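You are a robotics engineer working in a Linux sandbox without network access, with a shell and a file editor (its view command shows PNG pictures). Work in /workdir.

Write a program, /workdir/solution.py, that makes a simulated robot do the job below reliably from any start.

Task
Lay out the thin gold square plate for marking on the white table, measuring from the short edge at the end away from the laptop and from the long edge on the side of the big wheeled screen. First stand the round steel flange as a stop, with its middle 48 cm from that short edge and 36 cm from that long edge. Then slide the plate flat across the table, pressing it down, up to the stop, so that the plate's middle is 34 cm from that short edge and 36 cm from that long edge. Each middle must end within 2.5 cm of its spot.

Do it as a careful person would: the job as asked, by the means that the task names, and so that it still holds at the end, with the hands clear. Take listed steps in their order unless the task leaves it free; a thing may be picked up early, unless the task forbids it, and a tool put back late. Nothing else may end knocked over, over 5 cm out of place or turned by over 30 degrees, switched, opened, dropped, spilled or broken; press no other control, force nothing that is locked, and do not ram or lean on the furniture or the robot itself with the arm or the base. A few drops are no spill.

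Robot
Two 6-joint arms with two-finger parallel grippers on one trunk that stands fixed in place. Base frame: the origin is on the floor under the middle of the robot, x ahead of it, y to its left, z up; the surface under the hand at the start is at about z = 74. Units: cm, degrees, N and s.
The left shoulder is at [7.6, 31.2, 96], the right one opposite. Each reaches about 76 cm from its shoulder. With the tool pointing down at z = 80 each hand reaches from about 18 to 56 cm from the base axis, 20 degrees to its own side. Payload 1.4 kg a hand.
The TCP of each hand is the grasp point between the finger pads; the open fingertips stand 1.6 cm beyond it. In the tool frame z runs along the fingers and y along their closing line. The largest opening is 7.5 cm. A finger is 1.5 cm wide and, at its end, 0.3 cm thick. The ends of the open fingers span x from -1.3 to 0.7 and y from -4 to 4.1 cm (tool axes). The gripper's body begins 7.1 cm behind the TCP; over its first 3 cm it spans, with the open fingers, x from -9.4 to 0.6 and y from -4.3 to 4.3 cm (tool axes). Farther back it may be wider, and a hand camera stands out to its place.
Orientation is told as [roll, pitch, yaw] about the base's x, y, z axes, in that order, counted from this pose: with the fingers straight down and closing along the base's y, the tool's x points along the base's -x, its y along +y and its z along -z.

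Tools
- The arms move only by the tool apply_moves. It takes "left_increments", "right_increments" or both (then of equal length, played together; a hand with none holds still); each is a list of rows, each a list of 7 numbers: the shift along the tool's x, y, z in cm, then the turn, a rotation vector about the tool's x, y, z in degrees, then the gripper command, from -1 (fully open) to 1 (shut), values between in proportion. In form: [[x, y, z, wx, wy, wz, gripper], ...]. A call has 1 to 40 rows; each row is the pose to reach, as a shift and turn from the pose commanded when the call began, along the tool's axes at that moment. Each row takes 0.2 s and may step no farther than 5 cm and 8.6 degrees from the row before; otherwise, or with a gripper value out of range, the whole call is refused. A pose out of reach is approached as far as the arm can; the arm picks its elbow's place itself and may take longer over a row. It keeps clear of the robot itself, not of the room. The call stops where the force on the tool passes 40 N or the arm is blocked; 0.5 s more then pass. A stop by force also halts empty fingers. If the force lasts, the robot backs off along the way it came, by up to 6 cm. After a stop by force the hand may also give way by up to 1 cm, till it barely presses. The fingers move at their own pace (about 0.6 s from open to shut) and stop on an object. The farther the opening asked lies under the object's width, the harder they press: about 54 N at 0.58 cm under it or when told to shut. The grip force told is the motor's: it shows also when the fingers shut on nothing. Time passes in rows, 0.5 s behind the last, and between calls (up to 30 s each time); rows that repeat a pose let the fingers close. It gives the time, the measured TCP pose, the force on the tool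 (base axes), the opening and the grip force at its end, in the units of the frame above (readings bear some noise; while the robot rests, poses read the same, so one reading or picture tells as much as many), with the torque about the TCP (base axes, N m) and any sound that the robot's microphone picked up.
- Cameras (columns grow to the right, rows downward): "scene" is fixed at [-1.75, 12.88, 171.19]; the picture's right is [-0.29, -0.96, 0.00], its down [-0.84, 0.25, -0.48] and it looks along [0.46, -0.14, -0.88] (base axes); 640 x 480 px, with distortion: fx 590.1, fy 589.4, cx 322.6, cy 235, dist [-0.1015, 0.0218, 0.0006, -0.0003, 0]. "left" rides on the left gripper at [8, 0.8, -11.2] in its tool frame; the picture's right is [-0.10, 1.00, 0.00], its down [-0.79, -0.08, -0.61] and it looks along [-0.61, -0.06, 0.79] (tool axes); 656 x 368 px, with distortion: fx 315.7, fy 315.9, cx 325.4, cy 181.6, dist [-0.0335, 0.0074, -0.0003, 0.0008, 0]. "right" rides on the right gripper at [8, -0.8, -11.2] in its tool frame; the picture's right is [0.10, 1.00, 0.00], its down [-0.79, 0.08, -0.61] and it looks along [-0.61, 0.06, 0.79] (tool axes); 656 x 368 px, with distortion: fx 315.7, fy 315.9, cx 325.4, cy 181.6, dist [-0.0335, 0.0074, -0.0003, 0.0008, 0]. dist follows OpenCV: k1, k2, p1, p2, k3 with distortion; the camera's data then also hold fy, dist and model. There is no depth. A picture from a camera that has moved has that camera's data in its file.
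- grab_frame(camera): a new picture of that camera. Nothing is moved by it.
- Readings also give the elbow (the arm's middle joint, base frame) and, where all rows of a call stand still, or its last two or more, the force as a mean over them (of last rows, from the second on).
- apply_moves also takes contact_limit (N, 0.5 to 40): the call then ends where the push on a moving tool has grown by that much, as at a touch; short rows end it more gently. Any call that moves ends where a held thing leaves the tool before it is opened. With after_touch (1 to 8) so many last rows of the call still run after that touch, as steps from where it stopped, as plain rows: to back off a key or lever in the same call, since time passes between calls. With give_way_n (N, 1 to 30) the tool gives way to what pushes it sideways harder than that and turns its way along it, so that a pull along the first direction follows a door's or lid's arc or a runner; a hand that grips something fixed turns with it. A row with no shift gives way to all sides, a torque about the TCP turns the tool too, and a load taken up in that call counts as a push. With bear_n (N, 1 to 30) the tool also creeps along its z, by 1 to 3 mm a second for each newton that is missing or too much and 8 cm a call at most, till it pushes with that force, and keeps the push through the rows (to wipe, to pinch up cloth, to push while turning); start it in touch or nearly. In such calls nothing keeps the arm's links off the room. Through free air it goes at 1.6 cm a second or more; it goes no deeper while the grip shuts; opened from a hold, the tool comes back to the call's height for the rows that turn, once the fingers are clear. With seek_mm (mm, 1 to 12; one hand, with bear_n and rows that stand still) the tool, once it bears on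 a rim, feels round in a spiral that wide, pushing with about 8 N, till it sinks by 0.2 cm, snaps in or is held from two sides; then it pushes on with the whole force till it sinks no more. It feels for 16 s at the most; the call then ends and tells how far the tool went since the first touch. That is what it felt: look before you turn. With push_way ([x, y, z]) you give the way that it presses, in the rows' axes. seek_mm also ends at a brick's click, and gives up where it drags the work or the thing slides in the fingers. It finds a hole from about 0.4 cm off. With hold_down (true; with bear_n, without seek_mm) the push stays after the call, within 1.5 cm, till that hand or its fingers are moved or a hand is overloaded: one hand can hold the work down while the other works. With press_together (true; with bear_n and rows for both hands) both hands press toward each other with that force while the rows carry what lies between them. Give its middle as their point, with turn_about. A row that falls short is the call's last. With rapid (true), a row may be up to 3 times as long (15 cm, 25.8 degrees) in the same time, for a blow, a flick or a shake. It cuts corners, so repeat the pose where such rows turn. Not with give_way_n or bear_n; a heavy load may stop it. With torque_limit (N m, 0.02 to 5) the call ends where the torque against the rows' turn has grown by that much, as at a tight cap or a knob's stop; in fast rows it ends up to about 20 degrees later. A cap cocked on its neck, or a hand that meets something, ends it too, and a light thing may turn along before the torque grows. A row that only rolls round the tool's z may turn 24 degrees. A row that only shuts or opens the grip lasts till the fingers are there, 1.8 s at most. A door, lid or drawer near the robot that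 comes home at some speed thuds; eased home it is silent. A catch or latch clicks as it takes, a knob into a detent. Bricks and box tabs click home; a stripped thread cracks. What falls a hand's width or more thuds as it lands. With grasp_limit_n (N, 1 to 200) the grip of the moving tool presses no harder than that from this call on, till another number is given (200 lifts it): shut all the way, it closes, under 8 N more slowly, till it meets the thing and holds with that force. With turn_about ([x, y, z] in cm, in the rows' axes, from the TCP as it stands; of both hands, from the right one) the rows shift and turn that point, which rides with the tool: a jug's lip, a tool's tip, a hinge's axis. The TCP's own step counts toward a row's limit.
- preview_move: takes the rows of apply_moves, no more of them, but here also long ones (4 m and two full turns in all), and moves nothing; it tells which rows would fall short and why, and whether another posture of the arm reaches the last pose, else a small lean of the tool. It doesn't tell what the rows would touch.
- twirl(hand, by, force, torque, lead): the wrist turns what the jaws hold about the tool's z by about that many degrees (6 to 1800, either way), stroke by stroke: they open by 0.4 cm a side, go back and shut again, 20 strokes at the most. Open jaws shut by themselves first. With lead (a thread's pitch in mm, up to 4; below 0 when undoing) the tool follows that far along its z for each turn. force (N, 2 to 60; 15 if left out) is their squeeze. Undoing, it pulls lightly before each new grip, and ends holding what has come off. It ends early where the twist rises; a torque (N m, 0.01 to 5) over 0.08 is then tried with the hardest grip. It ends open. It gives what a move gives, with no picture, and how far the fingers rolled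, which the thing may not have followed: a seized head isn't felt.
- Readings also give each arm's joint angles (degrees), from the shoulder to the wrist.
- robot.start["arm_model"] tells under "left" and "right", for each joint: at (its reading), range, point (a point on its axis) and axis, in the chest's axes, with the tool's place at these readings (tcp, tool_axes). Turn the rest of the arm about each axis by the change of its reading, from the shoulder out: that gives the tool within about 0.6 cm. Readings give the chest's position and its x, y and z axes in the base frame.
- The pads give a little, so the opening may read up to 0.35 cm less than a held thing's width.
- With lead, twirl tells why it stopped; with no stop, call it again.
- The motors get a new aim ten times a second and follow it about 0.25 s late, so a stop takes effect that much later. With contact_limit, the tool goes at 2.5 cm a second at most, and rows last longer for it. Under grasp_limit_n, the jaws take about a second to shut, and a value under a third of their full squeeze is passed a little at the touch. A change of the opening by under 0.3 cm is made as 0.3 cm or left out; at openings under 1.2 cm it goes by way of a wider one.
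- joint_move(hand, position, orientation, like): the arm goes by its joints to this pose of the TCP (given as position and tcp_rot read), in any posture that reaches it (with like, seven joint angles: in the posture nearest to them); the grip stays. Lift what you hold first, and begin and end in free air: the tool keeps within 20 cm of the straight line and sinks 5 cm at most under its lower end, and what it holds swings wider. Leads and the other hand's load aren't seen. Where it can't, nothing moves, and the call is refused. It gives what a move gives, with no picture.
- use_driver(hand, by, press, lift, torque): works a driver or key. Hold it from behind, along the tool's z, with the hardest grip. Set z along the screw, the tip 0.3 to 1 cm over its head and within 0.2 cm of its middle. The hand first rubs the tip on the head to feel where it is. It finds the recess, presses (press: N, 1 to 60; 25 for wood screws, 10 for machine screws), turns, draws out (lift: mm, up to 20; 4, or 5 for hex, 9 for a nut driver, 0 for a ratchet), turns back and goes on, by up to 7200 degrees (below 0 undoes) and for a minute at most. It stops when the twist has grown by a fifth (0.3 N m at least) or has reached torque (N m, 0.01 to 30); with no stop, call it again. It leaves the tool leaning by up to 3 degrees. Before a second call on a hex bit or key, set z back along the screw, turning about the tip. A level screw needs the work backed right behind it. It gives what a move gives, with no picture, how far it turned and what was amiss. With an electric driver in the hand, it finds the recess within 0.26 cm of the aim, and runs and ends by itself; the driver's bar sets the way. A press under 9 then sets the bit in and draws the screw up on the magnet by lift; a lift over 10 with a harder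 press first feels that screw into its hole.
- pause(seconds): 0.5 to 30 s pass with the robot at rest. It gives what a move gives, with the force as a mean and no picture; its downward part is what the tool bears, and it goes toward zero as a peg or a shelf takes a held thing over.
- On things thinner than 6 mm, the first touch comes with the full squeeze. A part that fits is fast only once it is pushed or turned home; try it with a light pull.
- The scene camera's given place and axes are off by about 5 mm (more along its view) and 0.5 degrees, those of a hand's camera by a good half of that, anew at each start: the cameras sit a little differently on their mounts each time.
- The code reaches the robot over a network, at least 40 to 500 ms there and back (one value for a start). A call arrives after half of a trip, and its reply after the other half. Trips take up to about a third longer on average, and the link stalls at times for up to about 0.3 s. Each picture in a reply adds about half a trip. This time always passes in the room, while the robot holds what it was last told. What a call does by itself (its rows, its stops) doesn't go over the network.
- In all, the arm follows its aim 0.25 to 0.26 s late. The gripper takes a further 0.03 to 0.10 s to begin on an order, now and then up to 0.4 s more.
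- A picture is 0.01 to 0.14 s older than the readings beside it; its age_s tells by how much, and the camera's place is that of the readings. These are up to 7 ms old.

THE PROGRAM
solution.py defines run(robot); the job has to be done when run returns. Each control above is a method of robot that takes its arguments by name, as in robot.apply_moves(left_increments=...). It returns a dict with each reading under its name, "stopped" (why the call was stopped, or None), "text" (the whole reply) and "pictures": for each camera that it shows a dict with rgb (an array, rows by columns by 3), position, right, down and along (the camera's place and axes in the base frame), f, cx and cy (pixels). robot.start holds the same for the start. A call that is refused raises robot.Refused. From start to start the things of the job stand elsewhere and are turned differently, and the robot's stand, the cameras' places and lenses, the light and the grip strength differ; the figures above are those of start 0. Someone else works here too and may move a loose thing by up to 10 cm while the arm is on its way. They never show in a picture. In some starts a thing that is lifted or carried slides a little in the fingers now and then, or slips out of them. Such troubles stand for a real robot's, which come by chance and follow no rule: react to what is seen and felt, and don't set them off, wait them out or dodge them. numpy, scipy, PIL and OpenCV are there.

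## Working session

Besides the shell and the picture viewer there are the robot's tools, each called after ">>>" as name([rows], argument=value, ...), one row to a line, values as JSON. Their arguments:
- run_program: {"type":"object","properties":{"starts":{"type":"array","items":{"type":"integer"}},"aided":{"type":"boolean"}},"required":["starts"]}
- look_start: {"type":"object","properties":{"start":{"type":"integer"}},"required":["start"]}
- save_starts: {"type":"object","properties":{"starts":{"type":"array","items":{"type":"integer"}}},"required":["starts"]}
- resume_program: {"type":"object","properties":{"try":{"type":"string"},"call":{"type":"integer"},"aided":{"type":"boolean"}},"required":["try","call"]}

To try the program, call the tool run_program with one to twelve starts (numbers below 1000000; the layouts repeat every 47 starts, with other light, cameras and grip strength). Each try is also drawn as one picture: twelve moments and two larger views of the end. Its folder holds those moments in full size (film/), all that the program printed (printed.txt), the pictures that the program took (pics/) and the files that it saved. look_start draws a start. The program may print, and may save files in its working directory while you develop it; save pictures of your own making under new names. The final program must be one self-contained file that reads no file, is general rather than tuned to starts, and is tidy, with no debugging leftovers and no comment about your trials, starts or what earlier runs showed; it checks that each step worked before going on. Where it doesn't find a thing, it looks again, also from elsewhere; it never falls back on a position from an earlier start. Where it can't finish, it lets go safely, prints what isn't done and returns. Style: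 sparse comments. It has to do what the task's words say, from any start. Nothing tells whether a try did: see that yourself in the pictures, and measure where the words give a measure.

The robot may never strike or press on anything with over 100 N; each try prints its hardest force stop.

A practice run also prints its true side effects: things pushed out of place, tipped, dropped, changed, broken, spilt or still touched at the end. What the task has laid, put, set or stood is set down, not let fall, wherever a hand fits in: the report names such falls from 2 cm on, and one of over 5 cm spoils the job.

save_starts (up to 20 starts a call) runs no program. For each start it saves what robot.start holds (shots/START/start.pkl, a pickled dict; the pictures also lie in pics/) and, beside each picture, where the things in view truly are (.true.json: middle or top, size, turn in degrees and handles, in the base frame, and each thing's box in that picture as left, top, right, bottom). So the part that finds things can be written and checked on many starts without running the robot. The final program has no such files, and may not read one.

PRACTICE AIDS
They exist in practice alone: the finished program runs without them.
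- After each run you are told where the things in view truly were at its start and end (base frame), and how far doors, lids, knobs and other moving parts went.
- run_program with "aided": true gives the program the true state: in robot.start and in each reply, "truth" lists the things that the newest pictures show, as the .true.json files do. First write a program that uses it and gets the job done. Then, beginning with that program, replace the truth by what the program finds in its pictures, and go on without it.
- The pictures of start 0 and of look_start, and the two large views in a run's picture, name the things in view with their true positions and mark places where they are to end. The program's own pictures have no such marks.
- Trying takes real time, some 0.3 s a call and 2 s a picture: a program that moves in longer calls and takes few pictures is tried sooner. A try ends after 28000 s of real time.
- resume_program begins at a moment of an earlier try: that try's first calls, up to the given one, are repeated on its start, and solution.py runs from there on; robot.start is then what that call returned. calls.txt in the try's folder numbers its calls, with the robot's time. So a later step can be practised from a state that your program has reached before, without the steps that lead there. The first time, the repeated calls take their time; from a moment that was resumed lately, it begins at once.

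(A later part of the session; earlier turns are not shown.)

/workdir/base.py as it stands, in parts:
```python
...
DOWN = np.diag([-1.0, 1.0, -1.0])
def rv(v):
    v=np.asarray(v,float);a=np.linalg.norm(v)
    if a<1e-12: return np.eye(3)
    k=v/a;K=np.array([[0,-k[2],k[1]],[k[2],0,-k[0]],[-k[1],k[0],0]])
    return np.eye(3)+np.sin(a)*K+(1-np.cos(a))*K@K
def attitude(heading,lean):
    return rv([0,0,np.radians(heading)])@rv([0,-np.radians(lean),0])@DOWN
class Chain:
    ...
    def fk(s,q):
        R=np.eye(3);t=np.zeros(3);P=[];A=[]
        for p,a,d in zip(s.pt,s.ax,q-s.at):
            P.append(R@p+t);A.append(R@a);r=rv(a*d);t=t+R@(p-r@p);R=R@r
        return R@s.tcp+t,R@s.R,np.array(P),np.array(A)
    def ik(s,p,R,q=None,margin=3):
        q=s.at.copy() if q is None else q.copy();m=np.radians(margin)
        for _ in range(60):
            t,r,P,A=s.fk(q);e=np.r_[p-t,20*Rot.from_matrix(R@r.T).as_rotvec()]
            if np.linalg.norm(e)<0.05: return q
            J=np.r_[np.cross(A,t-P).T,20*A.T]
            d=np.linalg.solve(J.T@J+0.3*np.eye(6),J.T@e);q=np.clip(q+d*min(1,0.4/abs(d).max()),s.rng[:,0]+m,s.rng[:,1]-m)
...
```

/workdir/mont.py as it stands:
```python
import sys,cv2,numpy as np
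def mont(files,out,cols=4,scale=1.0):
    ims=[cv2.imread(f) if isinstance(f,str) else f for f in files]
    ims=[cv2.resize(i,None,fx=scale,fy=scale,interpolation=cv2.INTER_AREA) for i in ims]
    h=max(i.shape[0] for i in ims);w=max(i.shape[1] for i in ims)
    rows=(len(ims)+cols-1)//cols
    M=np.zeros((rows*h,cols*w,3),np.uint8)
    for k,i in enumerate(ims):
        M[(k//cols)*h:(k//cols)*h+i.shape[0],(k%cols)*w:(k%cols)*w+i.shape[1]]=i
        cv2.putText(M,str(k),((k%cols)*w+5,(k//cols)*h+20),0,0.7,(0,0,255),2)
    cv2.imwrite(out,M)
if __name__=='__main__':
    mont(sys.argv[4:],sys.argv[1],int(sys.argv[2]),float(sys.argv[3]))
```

```bash
cd /workdir; grep -v -E '^(left|right|chest|time)' runs/005_start0/printed.txt | cut -c1-230 | sed "s/, ('remote.*//" | head -60; ls runs/005_start0 runs/005_start0/pics | grep -v json | tr '\n' ' '
```

```text
park right t 3.2 p [ 24.73 -44.82 102.04] err [-0.27  0.18  0.04] [-0.2  0.2 -0.1] F [-3.3, 2.1, -2.8] gap 7.5 None []
every row is in reach
above left t 7.5 p [55.93 19.54 86.31] err [-0.17  0.24  0.31] [ 0.2  0.4 -0.3] F [0.3, 0.3, 0.1] gap 7.5 None []
above left t 8.7 p [56.2  19.33 86.17] err [0.1  0.03 0.17] [ 0.  -0.2  0. ] F [-5.4, 1.3, 0.6] gap 7.5 None []
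    [('steel flange', [56.1, 19.3, 75.6], -59.0, 0), ('build plate', [34.2, -7.8, 74.7], -165.0, 0)
above2 left t 11.8 p [56.35 19.09 80.66] err [ 0.25 -0.21  0.16] [-0.1 -0.8 -0.1] F [2.1, 0.0, 2.2] gap 7.5 None []
    [('steel flange', [56.1, 19.3, 75.6], -59.0, 0), ('build plate', [34.2, -7.8, 74.7], -165.0, 0)
down left t 14.9 p [56.09 19.21 77.16] err [-0.01 -0.09 -0.04] [-0.2  0.   0.3] F [0.9, 0.9, 2.6] gap 7.5 None []
down left t 16.0 p [56.07 19.3  77.02] err [-0.03  0.   -0.18] [-0.2  0.1  0.4] F [0.6, -0.4, 1.4] gap 7.5 None []
    [('steel flange', [56.1, 19.3, 75.6], -59.0, 0), ('build plate', [34.2, -7.8, 74.7], -165.0, 0)
shut left t 19.5 p [56.07 19.33 77.01] err [ 0.    0.03 -0.01] [ 0.3  0.  -0. ] F [-1.0, 0.6, 2.1] gap 3.85 None []
    [('steel flange', [56.1, 19.1, 75.6], -59.0, 0), ('build plate', [34.2, -7.8, 74.7], -165.0, 0)
lift left t 22.4 p [54.5  19.46 77.27] err [-1.6   0.16 -2.73] [0.6 4.2 0.1] F [6.7, -0.2, -8.4] gap 3.84 None []
lift left t 24.9 p [57.39 19.   82.18] err [ 1.29 -0.3   2.18] [-0.5 -3.4 -0.3] F [0.5, -0.3, 0.0] gap 0.0 stopped in row 4 (left hand): the held thing left the tool; the commanded pose is now the measured one []
    [('steel flange', [54.2, 19.5, 75.6], -58.0, 0), ('build plate', [34.2, -7.8, 74.7], -165.0, 0)
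carry left t 30.1 p [63.4   0.66 80.71] err [0.24 0.19 0.71] [-0.3 -0.7  0.2] F [-1.7, 0.9, 0.0] gap 0.0 None []
carry left t 31.3 p [63.22  0.5  79.89] err [ 0.06  0.03 -0.11] [0.  0.1 0.1] F [-2.1, 1.1, 0.2] gap 0.0 None []
    [('steel flange', [54.2, 19.5, 75.6], -58.0, 0), ('build plate', [34.2, -7.8, 74.7], -165.0, 0)
lower 5 left t 34.4 p [63.37  0.44 79.61] err [ 0.21 -0.03  0.61] [-0.2 -0.2  0.1] F [0.0, 0.8, 1.6] gap 0.0 None []
    [('steel flange', [54.2, 19.5, 75.6], -58.0, 0), ('build plate', [34.2, -7.8, 74.7], -165.0, 0)
lower 4.5 left t 37.0 p [62.97  0.62 78.08] err [-0.19  0.15 -0.42] [ 0.1  0.3 -0. ] F [-1.7, 0.7, 1.8] gap 0.0 None []
    [('steel flange', [54.2, 19.5, 75.6], -58.0, 0), ('build plate', [34.2, -7.8, 74.7], -165.0, 0)
lower 4 left t 39.2 p [63.15  0.43 77.77] err [-0.01 -0.04 -0.23] [-0.   0.1 -0. ] F [0.6, -0.3, 1.1] gap 0.0 None []
    [('steel flange', [54.2, 19.5, 75.6], -58.0, 0), ('build plate', [34.2, -7.8, 74.7], -165.0, 0)
lower 3.5 left t 41.5 p [63.09  0.47 77.67] err [-0.07 -0.    0.17] [-0.   0.1 -0. ] F [1.0, -0.6, 1.7] gap 0.0 None []
    [('steel flange', [54.2, 19.5, 75.6], -58.0, 0), ('build plate', [34.2, -7.8, 74.7], -165.0, 0)
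lower 3 left t 43.9 p [63.06  0.38 77.09] err [-0.1  -0.09  0.09] [0.3 0.1 0. ] F [-4.8, 2.9, 1.3] gap 0.0 None []
    [('steel flange', [54.2, 19.5, 75.6], -58.0, 0), ('build plate', [34.2, -7.8, 74.7], -165.0, 0)
lower 2.5 left t 46.3 p [63.21  0.37 76.7 ] err [ 0.05 -0.1   0.2 ] [-0.1 -0.5  0.1] F [-9.2, 4.5, 2.2] gap 0.0 None []
    [('steel flange', [54.2, 19.5, 75.6], -58.0, 0), ('build plate', [34.2, -7.8, 74.7], -165.0, 0)
open left t 49.1 p [63.15  0.33 76.52] err [-0.06 -0.04 -0.18] [-0.  -0.  -0.1] F [-3.2, 2.6, 2.0] gap 7.45 None []
    [('steel flange', [54.2, 19.5, 75.6], -58.0, 0), ('build plate', [34.2, -7.8, 74.7], -165.0, 0)
up left t 52.8 p [59.35 -0.46 84.43] err [ 0.06  0.1  -1.57] [ 0.3  0.8 -0.4] F [9.9, -4.6, -1.7] gap 7.45 None []
    [('steel flange', [54.2, 19.5, 75.6], -58.0, 0), ('build plate', [34.2, -7.8, 74.7], -165.0, 0)
park left t 58.9 p [ 29.54  44.51 100.84] err [-0.46 -0.49  0.84] [-0.  -0.5  0.6] F [-3.0, -3.0, -3.2] gap 7.45 None []
above right t 62.7 p [34.36 -9.17 84.14] err [-0.16 -0.16  0.14] [-0.1  0.5  0.2] F [-4.1, -3.5, 0.8] gap 7.5 None []
above right t 64.7 p [34.88 -8.79 78.56] err [0.36 0.22 0.56] [ 0.5 -0.6 -0.2] F [0.9, -1.0, 1.8] gap 7.5 None []
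    [('steel flange', [54.2, 19.5, 75.6], -58.0, 0), ('build plate', [34.2, -7.8, 74.7], -165.0, 0)]
touch right t 68.6 p [34.79 -8.67 76.01] err [0.27 0.34 3.01] [ 0.5 -0.8 -0. ] F [-0.1, -1.1, 0.4] gap 7.5 stopped in row 8 (right hand): the force on the tool changed by as much as was asked; the commanded pose now lies on the ro
stopped in row 8 (right hand): the force on the tool changed by as much as was asked; the commanded pose now lies on the row's line, as far along as the tool got ['stopped', 'text', 'time', 'left_position', 'left_tcp_rot', 'left_w
    [('steel flange', [54.2, 19.5, 75.6], -58.0, 0), ('build plate', [34.2, -7.8, 74.7], -165.0, 0)]
bear right t 72.1 p [34.86 -8.79 75.95] err [ 0.07 -0.12 -0.06] [ 0.   0.1 -0.2] F [-3.2, -2.1, 9.1] gap 7.49 None []
    [('steel flange', [54.2, 19.5, 75.6], -58.0, 0), ('build plate', [34.2, -7.8, 74.7], -165.0, 0)]
slide right t 76.2 p [41.81 -6.   75.94] err [ 0.08  0.69 -0.01] [ 0.9 -1.   0.4] F [-5.2, -2.9, 8.5] gap 7.49 None []
    [('steel flange', [54.2, 19.5, 75.6], -58.0, 0), ('build plate', [41.0, -4.9, 74.7], -165.0, 0)
slide right t 81.1 p [49.07 -4.13 75.91] err [ 0.14  0.25 -0.03] [ 0.7 -0.5  0.1] F [-9.9, -4.1, 10.4] gap 7.49 None []
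    [('steel flange', [54.2, 19.5, 75.6], -58.0, 0), ('build plate', [48.1, -3.0, 74.7], -165.0, 0)
up right t 84.2 p [48.61 -4.86 82.27] err [-0.46 -0.73 -3.64] [-2.4  2.8 -0.3] F [-2.9, -1.2, -2.6] gap 7.5 None []
    [('steel flange', [54.2, 19.5, 75.6], -58.0, 0), ('build plate', [48.1, -3.0, 74.7], -165.0, 0)
runs/005_start0: calls.txt film film.png pics printed.txt solution.py  runs/005_start0/pics: 000_left.png 000_right.png 000_scene.png 006_left.png 007_scene.png 009_left.png 010_scene.png 013_left.png 014_scene.png 016_left.png 017_scene.png 020_left.png 021_scene.png 025_left.png 026_scene.png 028_left.png 030_left.png 033_left.png 035_left.png 038_left.png 040_left.png 043_left.png 044_scene.png 046_left.png 047_scene.png 052_right.png 053_scene.png 055_right.png 056_scene.png 058_right.png 061_right.png 062_scene.png 064_right.png 065_scene.png 067_right.png 068_scene.png 
```

View /workdir/runs/005_start0/film.png

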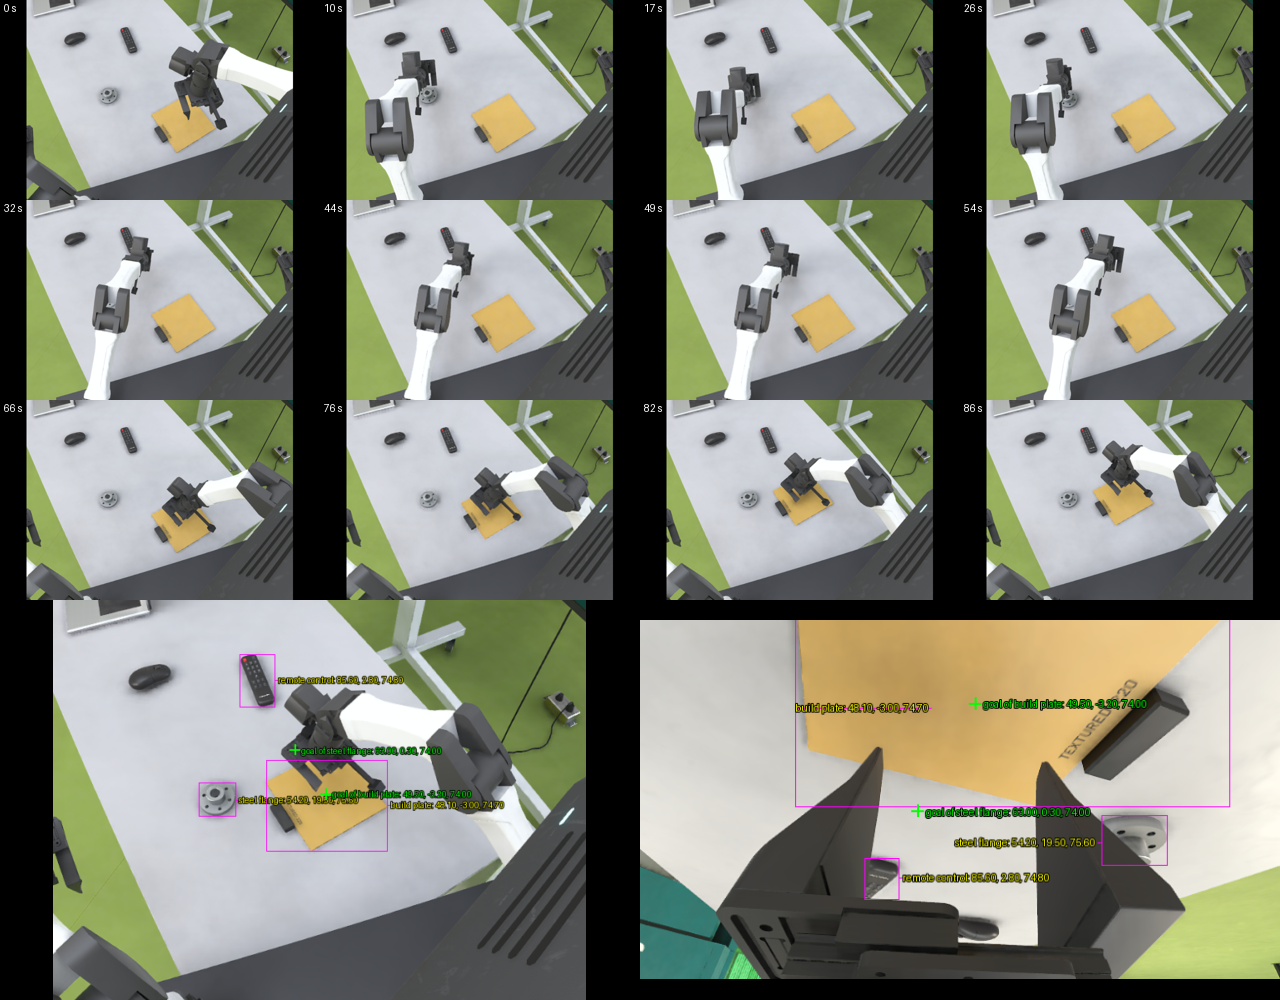

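```bash
cd /workdir; P=runs/005_start0/pics; python3 mont.py v/m1.png 3 0.8 $P/006_left.png $P/009_left.png $P/013_left.png $P/016_left.png $P/020_left.png $P/040_left.png $P/052_right.png $P/058_right.png $P/064_right.png; grep -A3 -i "lift" runs/005_start0/printed.txt | head -3 | cut -c1-200; head -30 runs/005_start0/calls.txt | cut -c1-160
```

```text
lift left t 22.4 p [54.5  19.46 77.27] err [-1.6   0.16 -2.73] [0.6 4.2 0.1] F [6.7, -0.2, -8.4] gap 3.84 None []
lift left t 24.9 p [57.39 19.   82.18] err [ 1.29 -0.3   2.18] [-0.5 -3.4 -0.3] F [0.5, -0.3, 0.0] gap 0.0 stopped in row 4 (left hand): the held thing left the tool; the commanded pose is now the mea
    [('steel flange', [54.2, 19.5, 75.6], -58.0, 0), ('build plate', [34.2, -7.8, 74.7], -165.0, 0), ('remote control', [85.6, 2.8, 74.8], -86.0, 0), ('computer mouse', [94.6, 29.5, 75.8], -166.0, 0)]
1 3.2 s apply_moves
2 3.6 s preview_move
3 7.5 s apply_moves
4 8.7 s apply_moves
5 9.2 s grab_frame
6 9.8 s grab_frame
7 11.8 s apply_moves
8 12.2 s grab_frame
9 12.9 s grab_frame
10 14.9 s apply_moves
11 16.0 s apply_moves
12 16.5 s grab_frame
13 17.1 s grab_frame
14 19.5 s apply_moves
15 20.0 s grab_frame
16 20.6 s grab_frame
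17 22.4 s apply_moves
18 24.9 s apply_moves
19 25.4 s grab_frame
20 26.1 s grab_frame
21 30.1 s apply_moves
22 31.3 s apply_moves
23 31.7 s grab_frame
24 32.4 s grab_frame
25 34.4 s apply_moves
26 34.8 s grab_frame
27 37.0 s apply_moves
28 37.4 s grab_frame
29 39.2 s apply_moves
30 39.7 s grab_frame
```

View /workdir/v/m1.png

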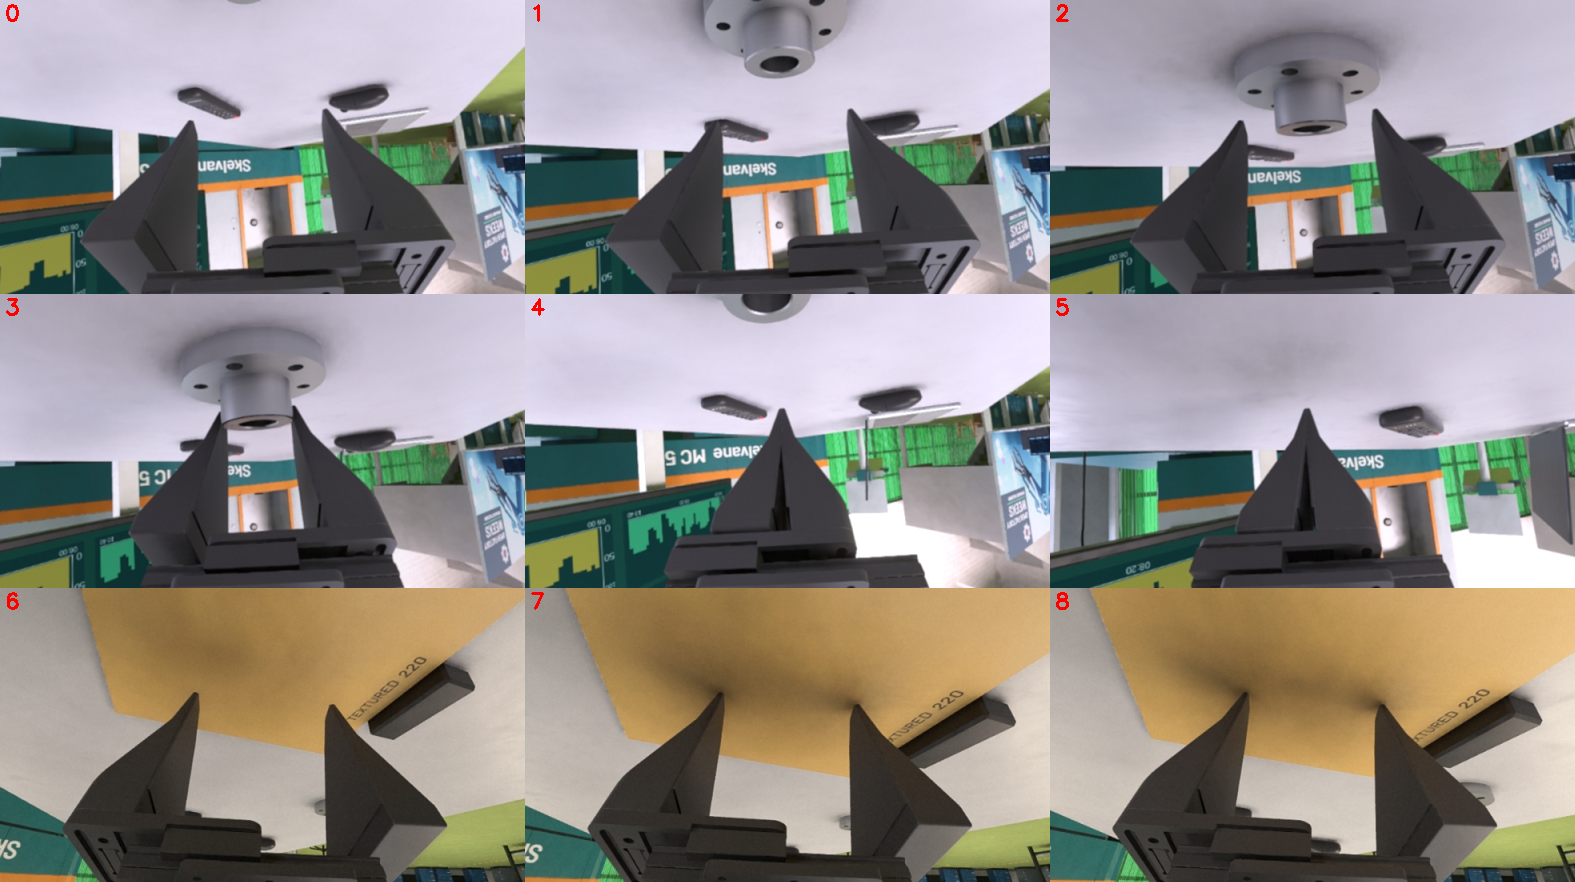

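```bash
cd /workdir; sed '/^if __name__/,$d' kin.py > base.py; cat >> base.py <<'E'
import pickle
K=np.array([80,80,80,40,10,10.])
LOG=[];SNAP=[]
class Arm:
    def __init__(s,robot,name):
        s.robot=robot;s.name=name;s.r=robot.start;s.grip=-1.0;s.push=np.zeros(3)
        s.chain=Chain(robot.start['arm_model'][name],np.array(robot.start['chest position']));s.base=s.chain.pt[0][:2]
        s.cmd=(s.p,s.R)
    @property
    def p(s): return np.array(s.r[s.name+'_position'])
    @property
    def q(s): return np.radians(s.r[s.name+'_joint angles'])[s.chain.k]
    @property
    def R(s): return Rot.from_euler('xyz',s.r[s.name+'_tcp_rot'],degrees=True).as_matrix()@DOWN
    def head(s,p): d=np.array(p[:2])-s.base;return np.degrees(np.arctan2(d[1],d[0]))
    def aim(s,p,R,push):
        if not np.any(push): return np.array(p,float),R
        q=s.chain.ik(np.array(p),R,s.q,0)
        if q is None: q=s.q;print('noik')
        t,r,P,A=s.chain.fk(q);t2,r2=s.chain.fk(q+np.cross(A,t-P)@push/100/K)[:2]
        return p+t2-t,r2@r.T@R
    def go(s,p,R,step=3,turn=6,hold=0,tag='',push=None,**kw):
        push=s.push if push is None else np.array(push,float)
        p0,R0=s.aim(s.p,s.R,s.push);p1,R1=s.aim(p,R,push);s.push=push
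        d=R0.T@(p1-p0);w=np.degrees(Rot.from_matrix(R0.T@R1).as_rotvec())
        n=int(min(40-hold,max(1,np.ceil(np.linalg.norm(d)/step),np.ceil(np.linalg.norm(w)/turn))))
        rows=[[*map(float,d*k/n),*map(float,w*k/n),s.grip] for k in range(1,n+1)]
        s.r=s.robot.apply_moves(**{s.name+'_increments':rows+rows[-1:]*hold},**kw)
        s.cmd=(s.cmd[0]+s.cmd[1]@d,s.cmd[1]@rv(np.radians(w)))
        if s.r['stopped']: s.cmd=(s.p,s.R)
        n=s.name
        LOG.append((tag,n,s.cmd,{k:v for k,v in s.r.items() if k!='pictures'}))
        print(tag,n[0],'p',s.p,'err',(s.p-p).round(2),np.degrees(Rot.from_matrix(s.R@R.T).as_rotvec()).round(1),'F',s.r[n+'_wrist_force'],'gap',s.r[n+'_finger_gap'],s.r['stopped'] or '')
        return s.r
def tframe(tb):
    a=np.radians(tb['yaw']);u=-np.array([np.cos(a),np.sin(a)]);v=np.array([-u[1],u[0]])
    return np.array(tb['top'][:2])-78*u-40*v,u,v
def unit(a): a=np.radians(a);return np.array([np.cos(a),np.sin(a)])
E
cat base.py - > solution.py <<'E'
def run(robot):
    try: job(robot)
    finally: pickle.dump((LOG,SNAP,{k:v for k,v in robot.start.items()}),open('data.pkl','wb'))
def job(robot):
    L=Arm(robot,'left');Rr=Arm(robot,'right');st=robot.start
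    T={t['name']:t for t in st['truth']}
    def snap(tag,*cams):
        for k in cams:
            r=robot.grab_frame(camera=k);T.update({t['name']:t for t in r['truth']});SNAP.append((tag,k,r,dict(T)))
        print('   ',[(T[n]['centre'],T[n]['yaw'],T[n]['tilt']) for n in ('steel flange','build plate')])
    def park():
        Rr.go([38,-34,103],attitude(90,8),tag='park');L.go([22,56,103],attitude(-35,10),tag='park')
        snap('survey','scene','right','left')
    park()
    tb=T['window table'];c,u,v=tframe(tb);z=tb['top'][2]
    g=c+48*u+36*v;print('goal',g)
    lean=float(np.clip(30+(np.hypot(*(g-L.base))-59.5)*2.4,25,50));print('lean',lean)
    for back,up in ((8,11),(4,7)):
        f=np.array(T['steel flange']['centre'][:2]);h=L.head(f);R=attitude(h,lean)
        L.go([*(f-back*unit(h)),z+up],R,tag='pre');snap(f'pre{back}','left')
    f=np.array(T['steel flange']['centre'][:2]);L.grip=-0.7
    L.go([*f,z+5.5],R,step=1.5,tag='above')
    L.go([*f,z+2.2],R,step=.7,tag='down');snap('down','left')
    L.grip=1;L.go(L.p,L.R,hold=3,tag='shut');snap('shut','left')
    zg=L.p[2];W=[0,0,5.5]
    L.go(L.p+[0,0,1.5],R,step=.7,push=W,tag='lift');snap('lift','left')
    h=L.head(g);R=attitude(h,lean)
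    L.go([*g,zg+1.5],R,step=1.2,tag='carry');snap('carry','left');L.go([*g,zg+.6],R,step=.5,tag='hover')
    L.go([*g,zg-.5],R,step=.5,push=[0,0,0],tag='set');snap('set','left')
    L.grip=-1;L.go(L.p,L.R,hold=3,tag='open')
    L.go([*(g-4*unit(h)),z+7],R,step=1.5,tag='up');snap('after','left')
    L.go([*(g-14*unit(h)),z+16],R,tag='up')
    park()
    a=T['build plate']['yaw']+180
    pl=np.array(T['build plate']['centre'][:2])-1.25*unit(a+90);gp=c+32*u+35.4*v
    da=(tb['yaw']-T['build plate']['yaw']+90)%180-90
    lean=float(np.clip(30+(max(np.hypot(*(gp-Rr.base)),np.hypot(*(pl-Rr.base)))-59)*2.4,15,45));print('lean',lean,'turn',da)
    h=Rr.head((gp+pl)/2)-da/2;R=attitude(h,lean)
    Rr.go([*(pl-6*unit(h)),z+14],R,tag='hover');snap('hover14','right','scene')
    Rr.go([*pl,z+6],R,step=1.5,tag='hover');snap('hover6','right')
    Rr.go([*pl,z+1.5],R,step=.6,tag='touch');Rr.go(Rr.p,R,step=.6,push=[0,0,-9],tag='press');snap('press','right')
    d=(gp-pl)/np.linalg.norm(gp-pl)
    for k in (0.33,0.67,1,1):
        R=attitude(h+da*min(1,k*1.5),lean)
        Rr.go([*(pl+(gp-pl)*k),Rr.p[2]],R,step=.6,turn=2.5,push=[*(3*d),-9],tag='slide');snap('slide','right')
    snap('slid','scene')
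    Rr.go(Rr.p,Rr.R,step=.7,push=[0,0,0],tag='ease');Rr.go(Rr.p+[*(-6*unit(h+da)),12],R,tag='up');snap('done','right')
    park()
E
cp solution.py collect.py
```

```text
(no output)
```

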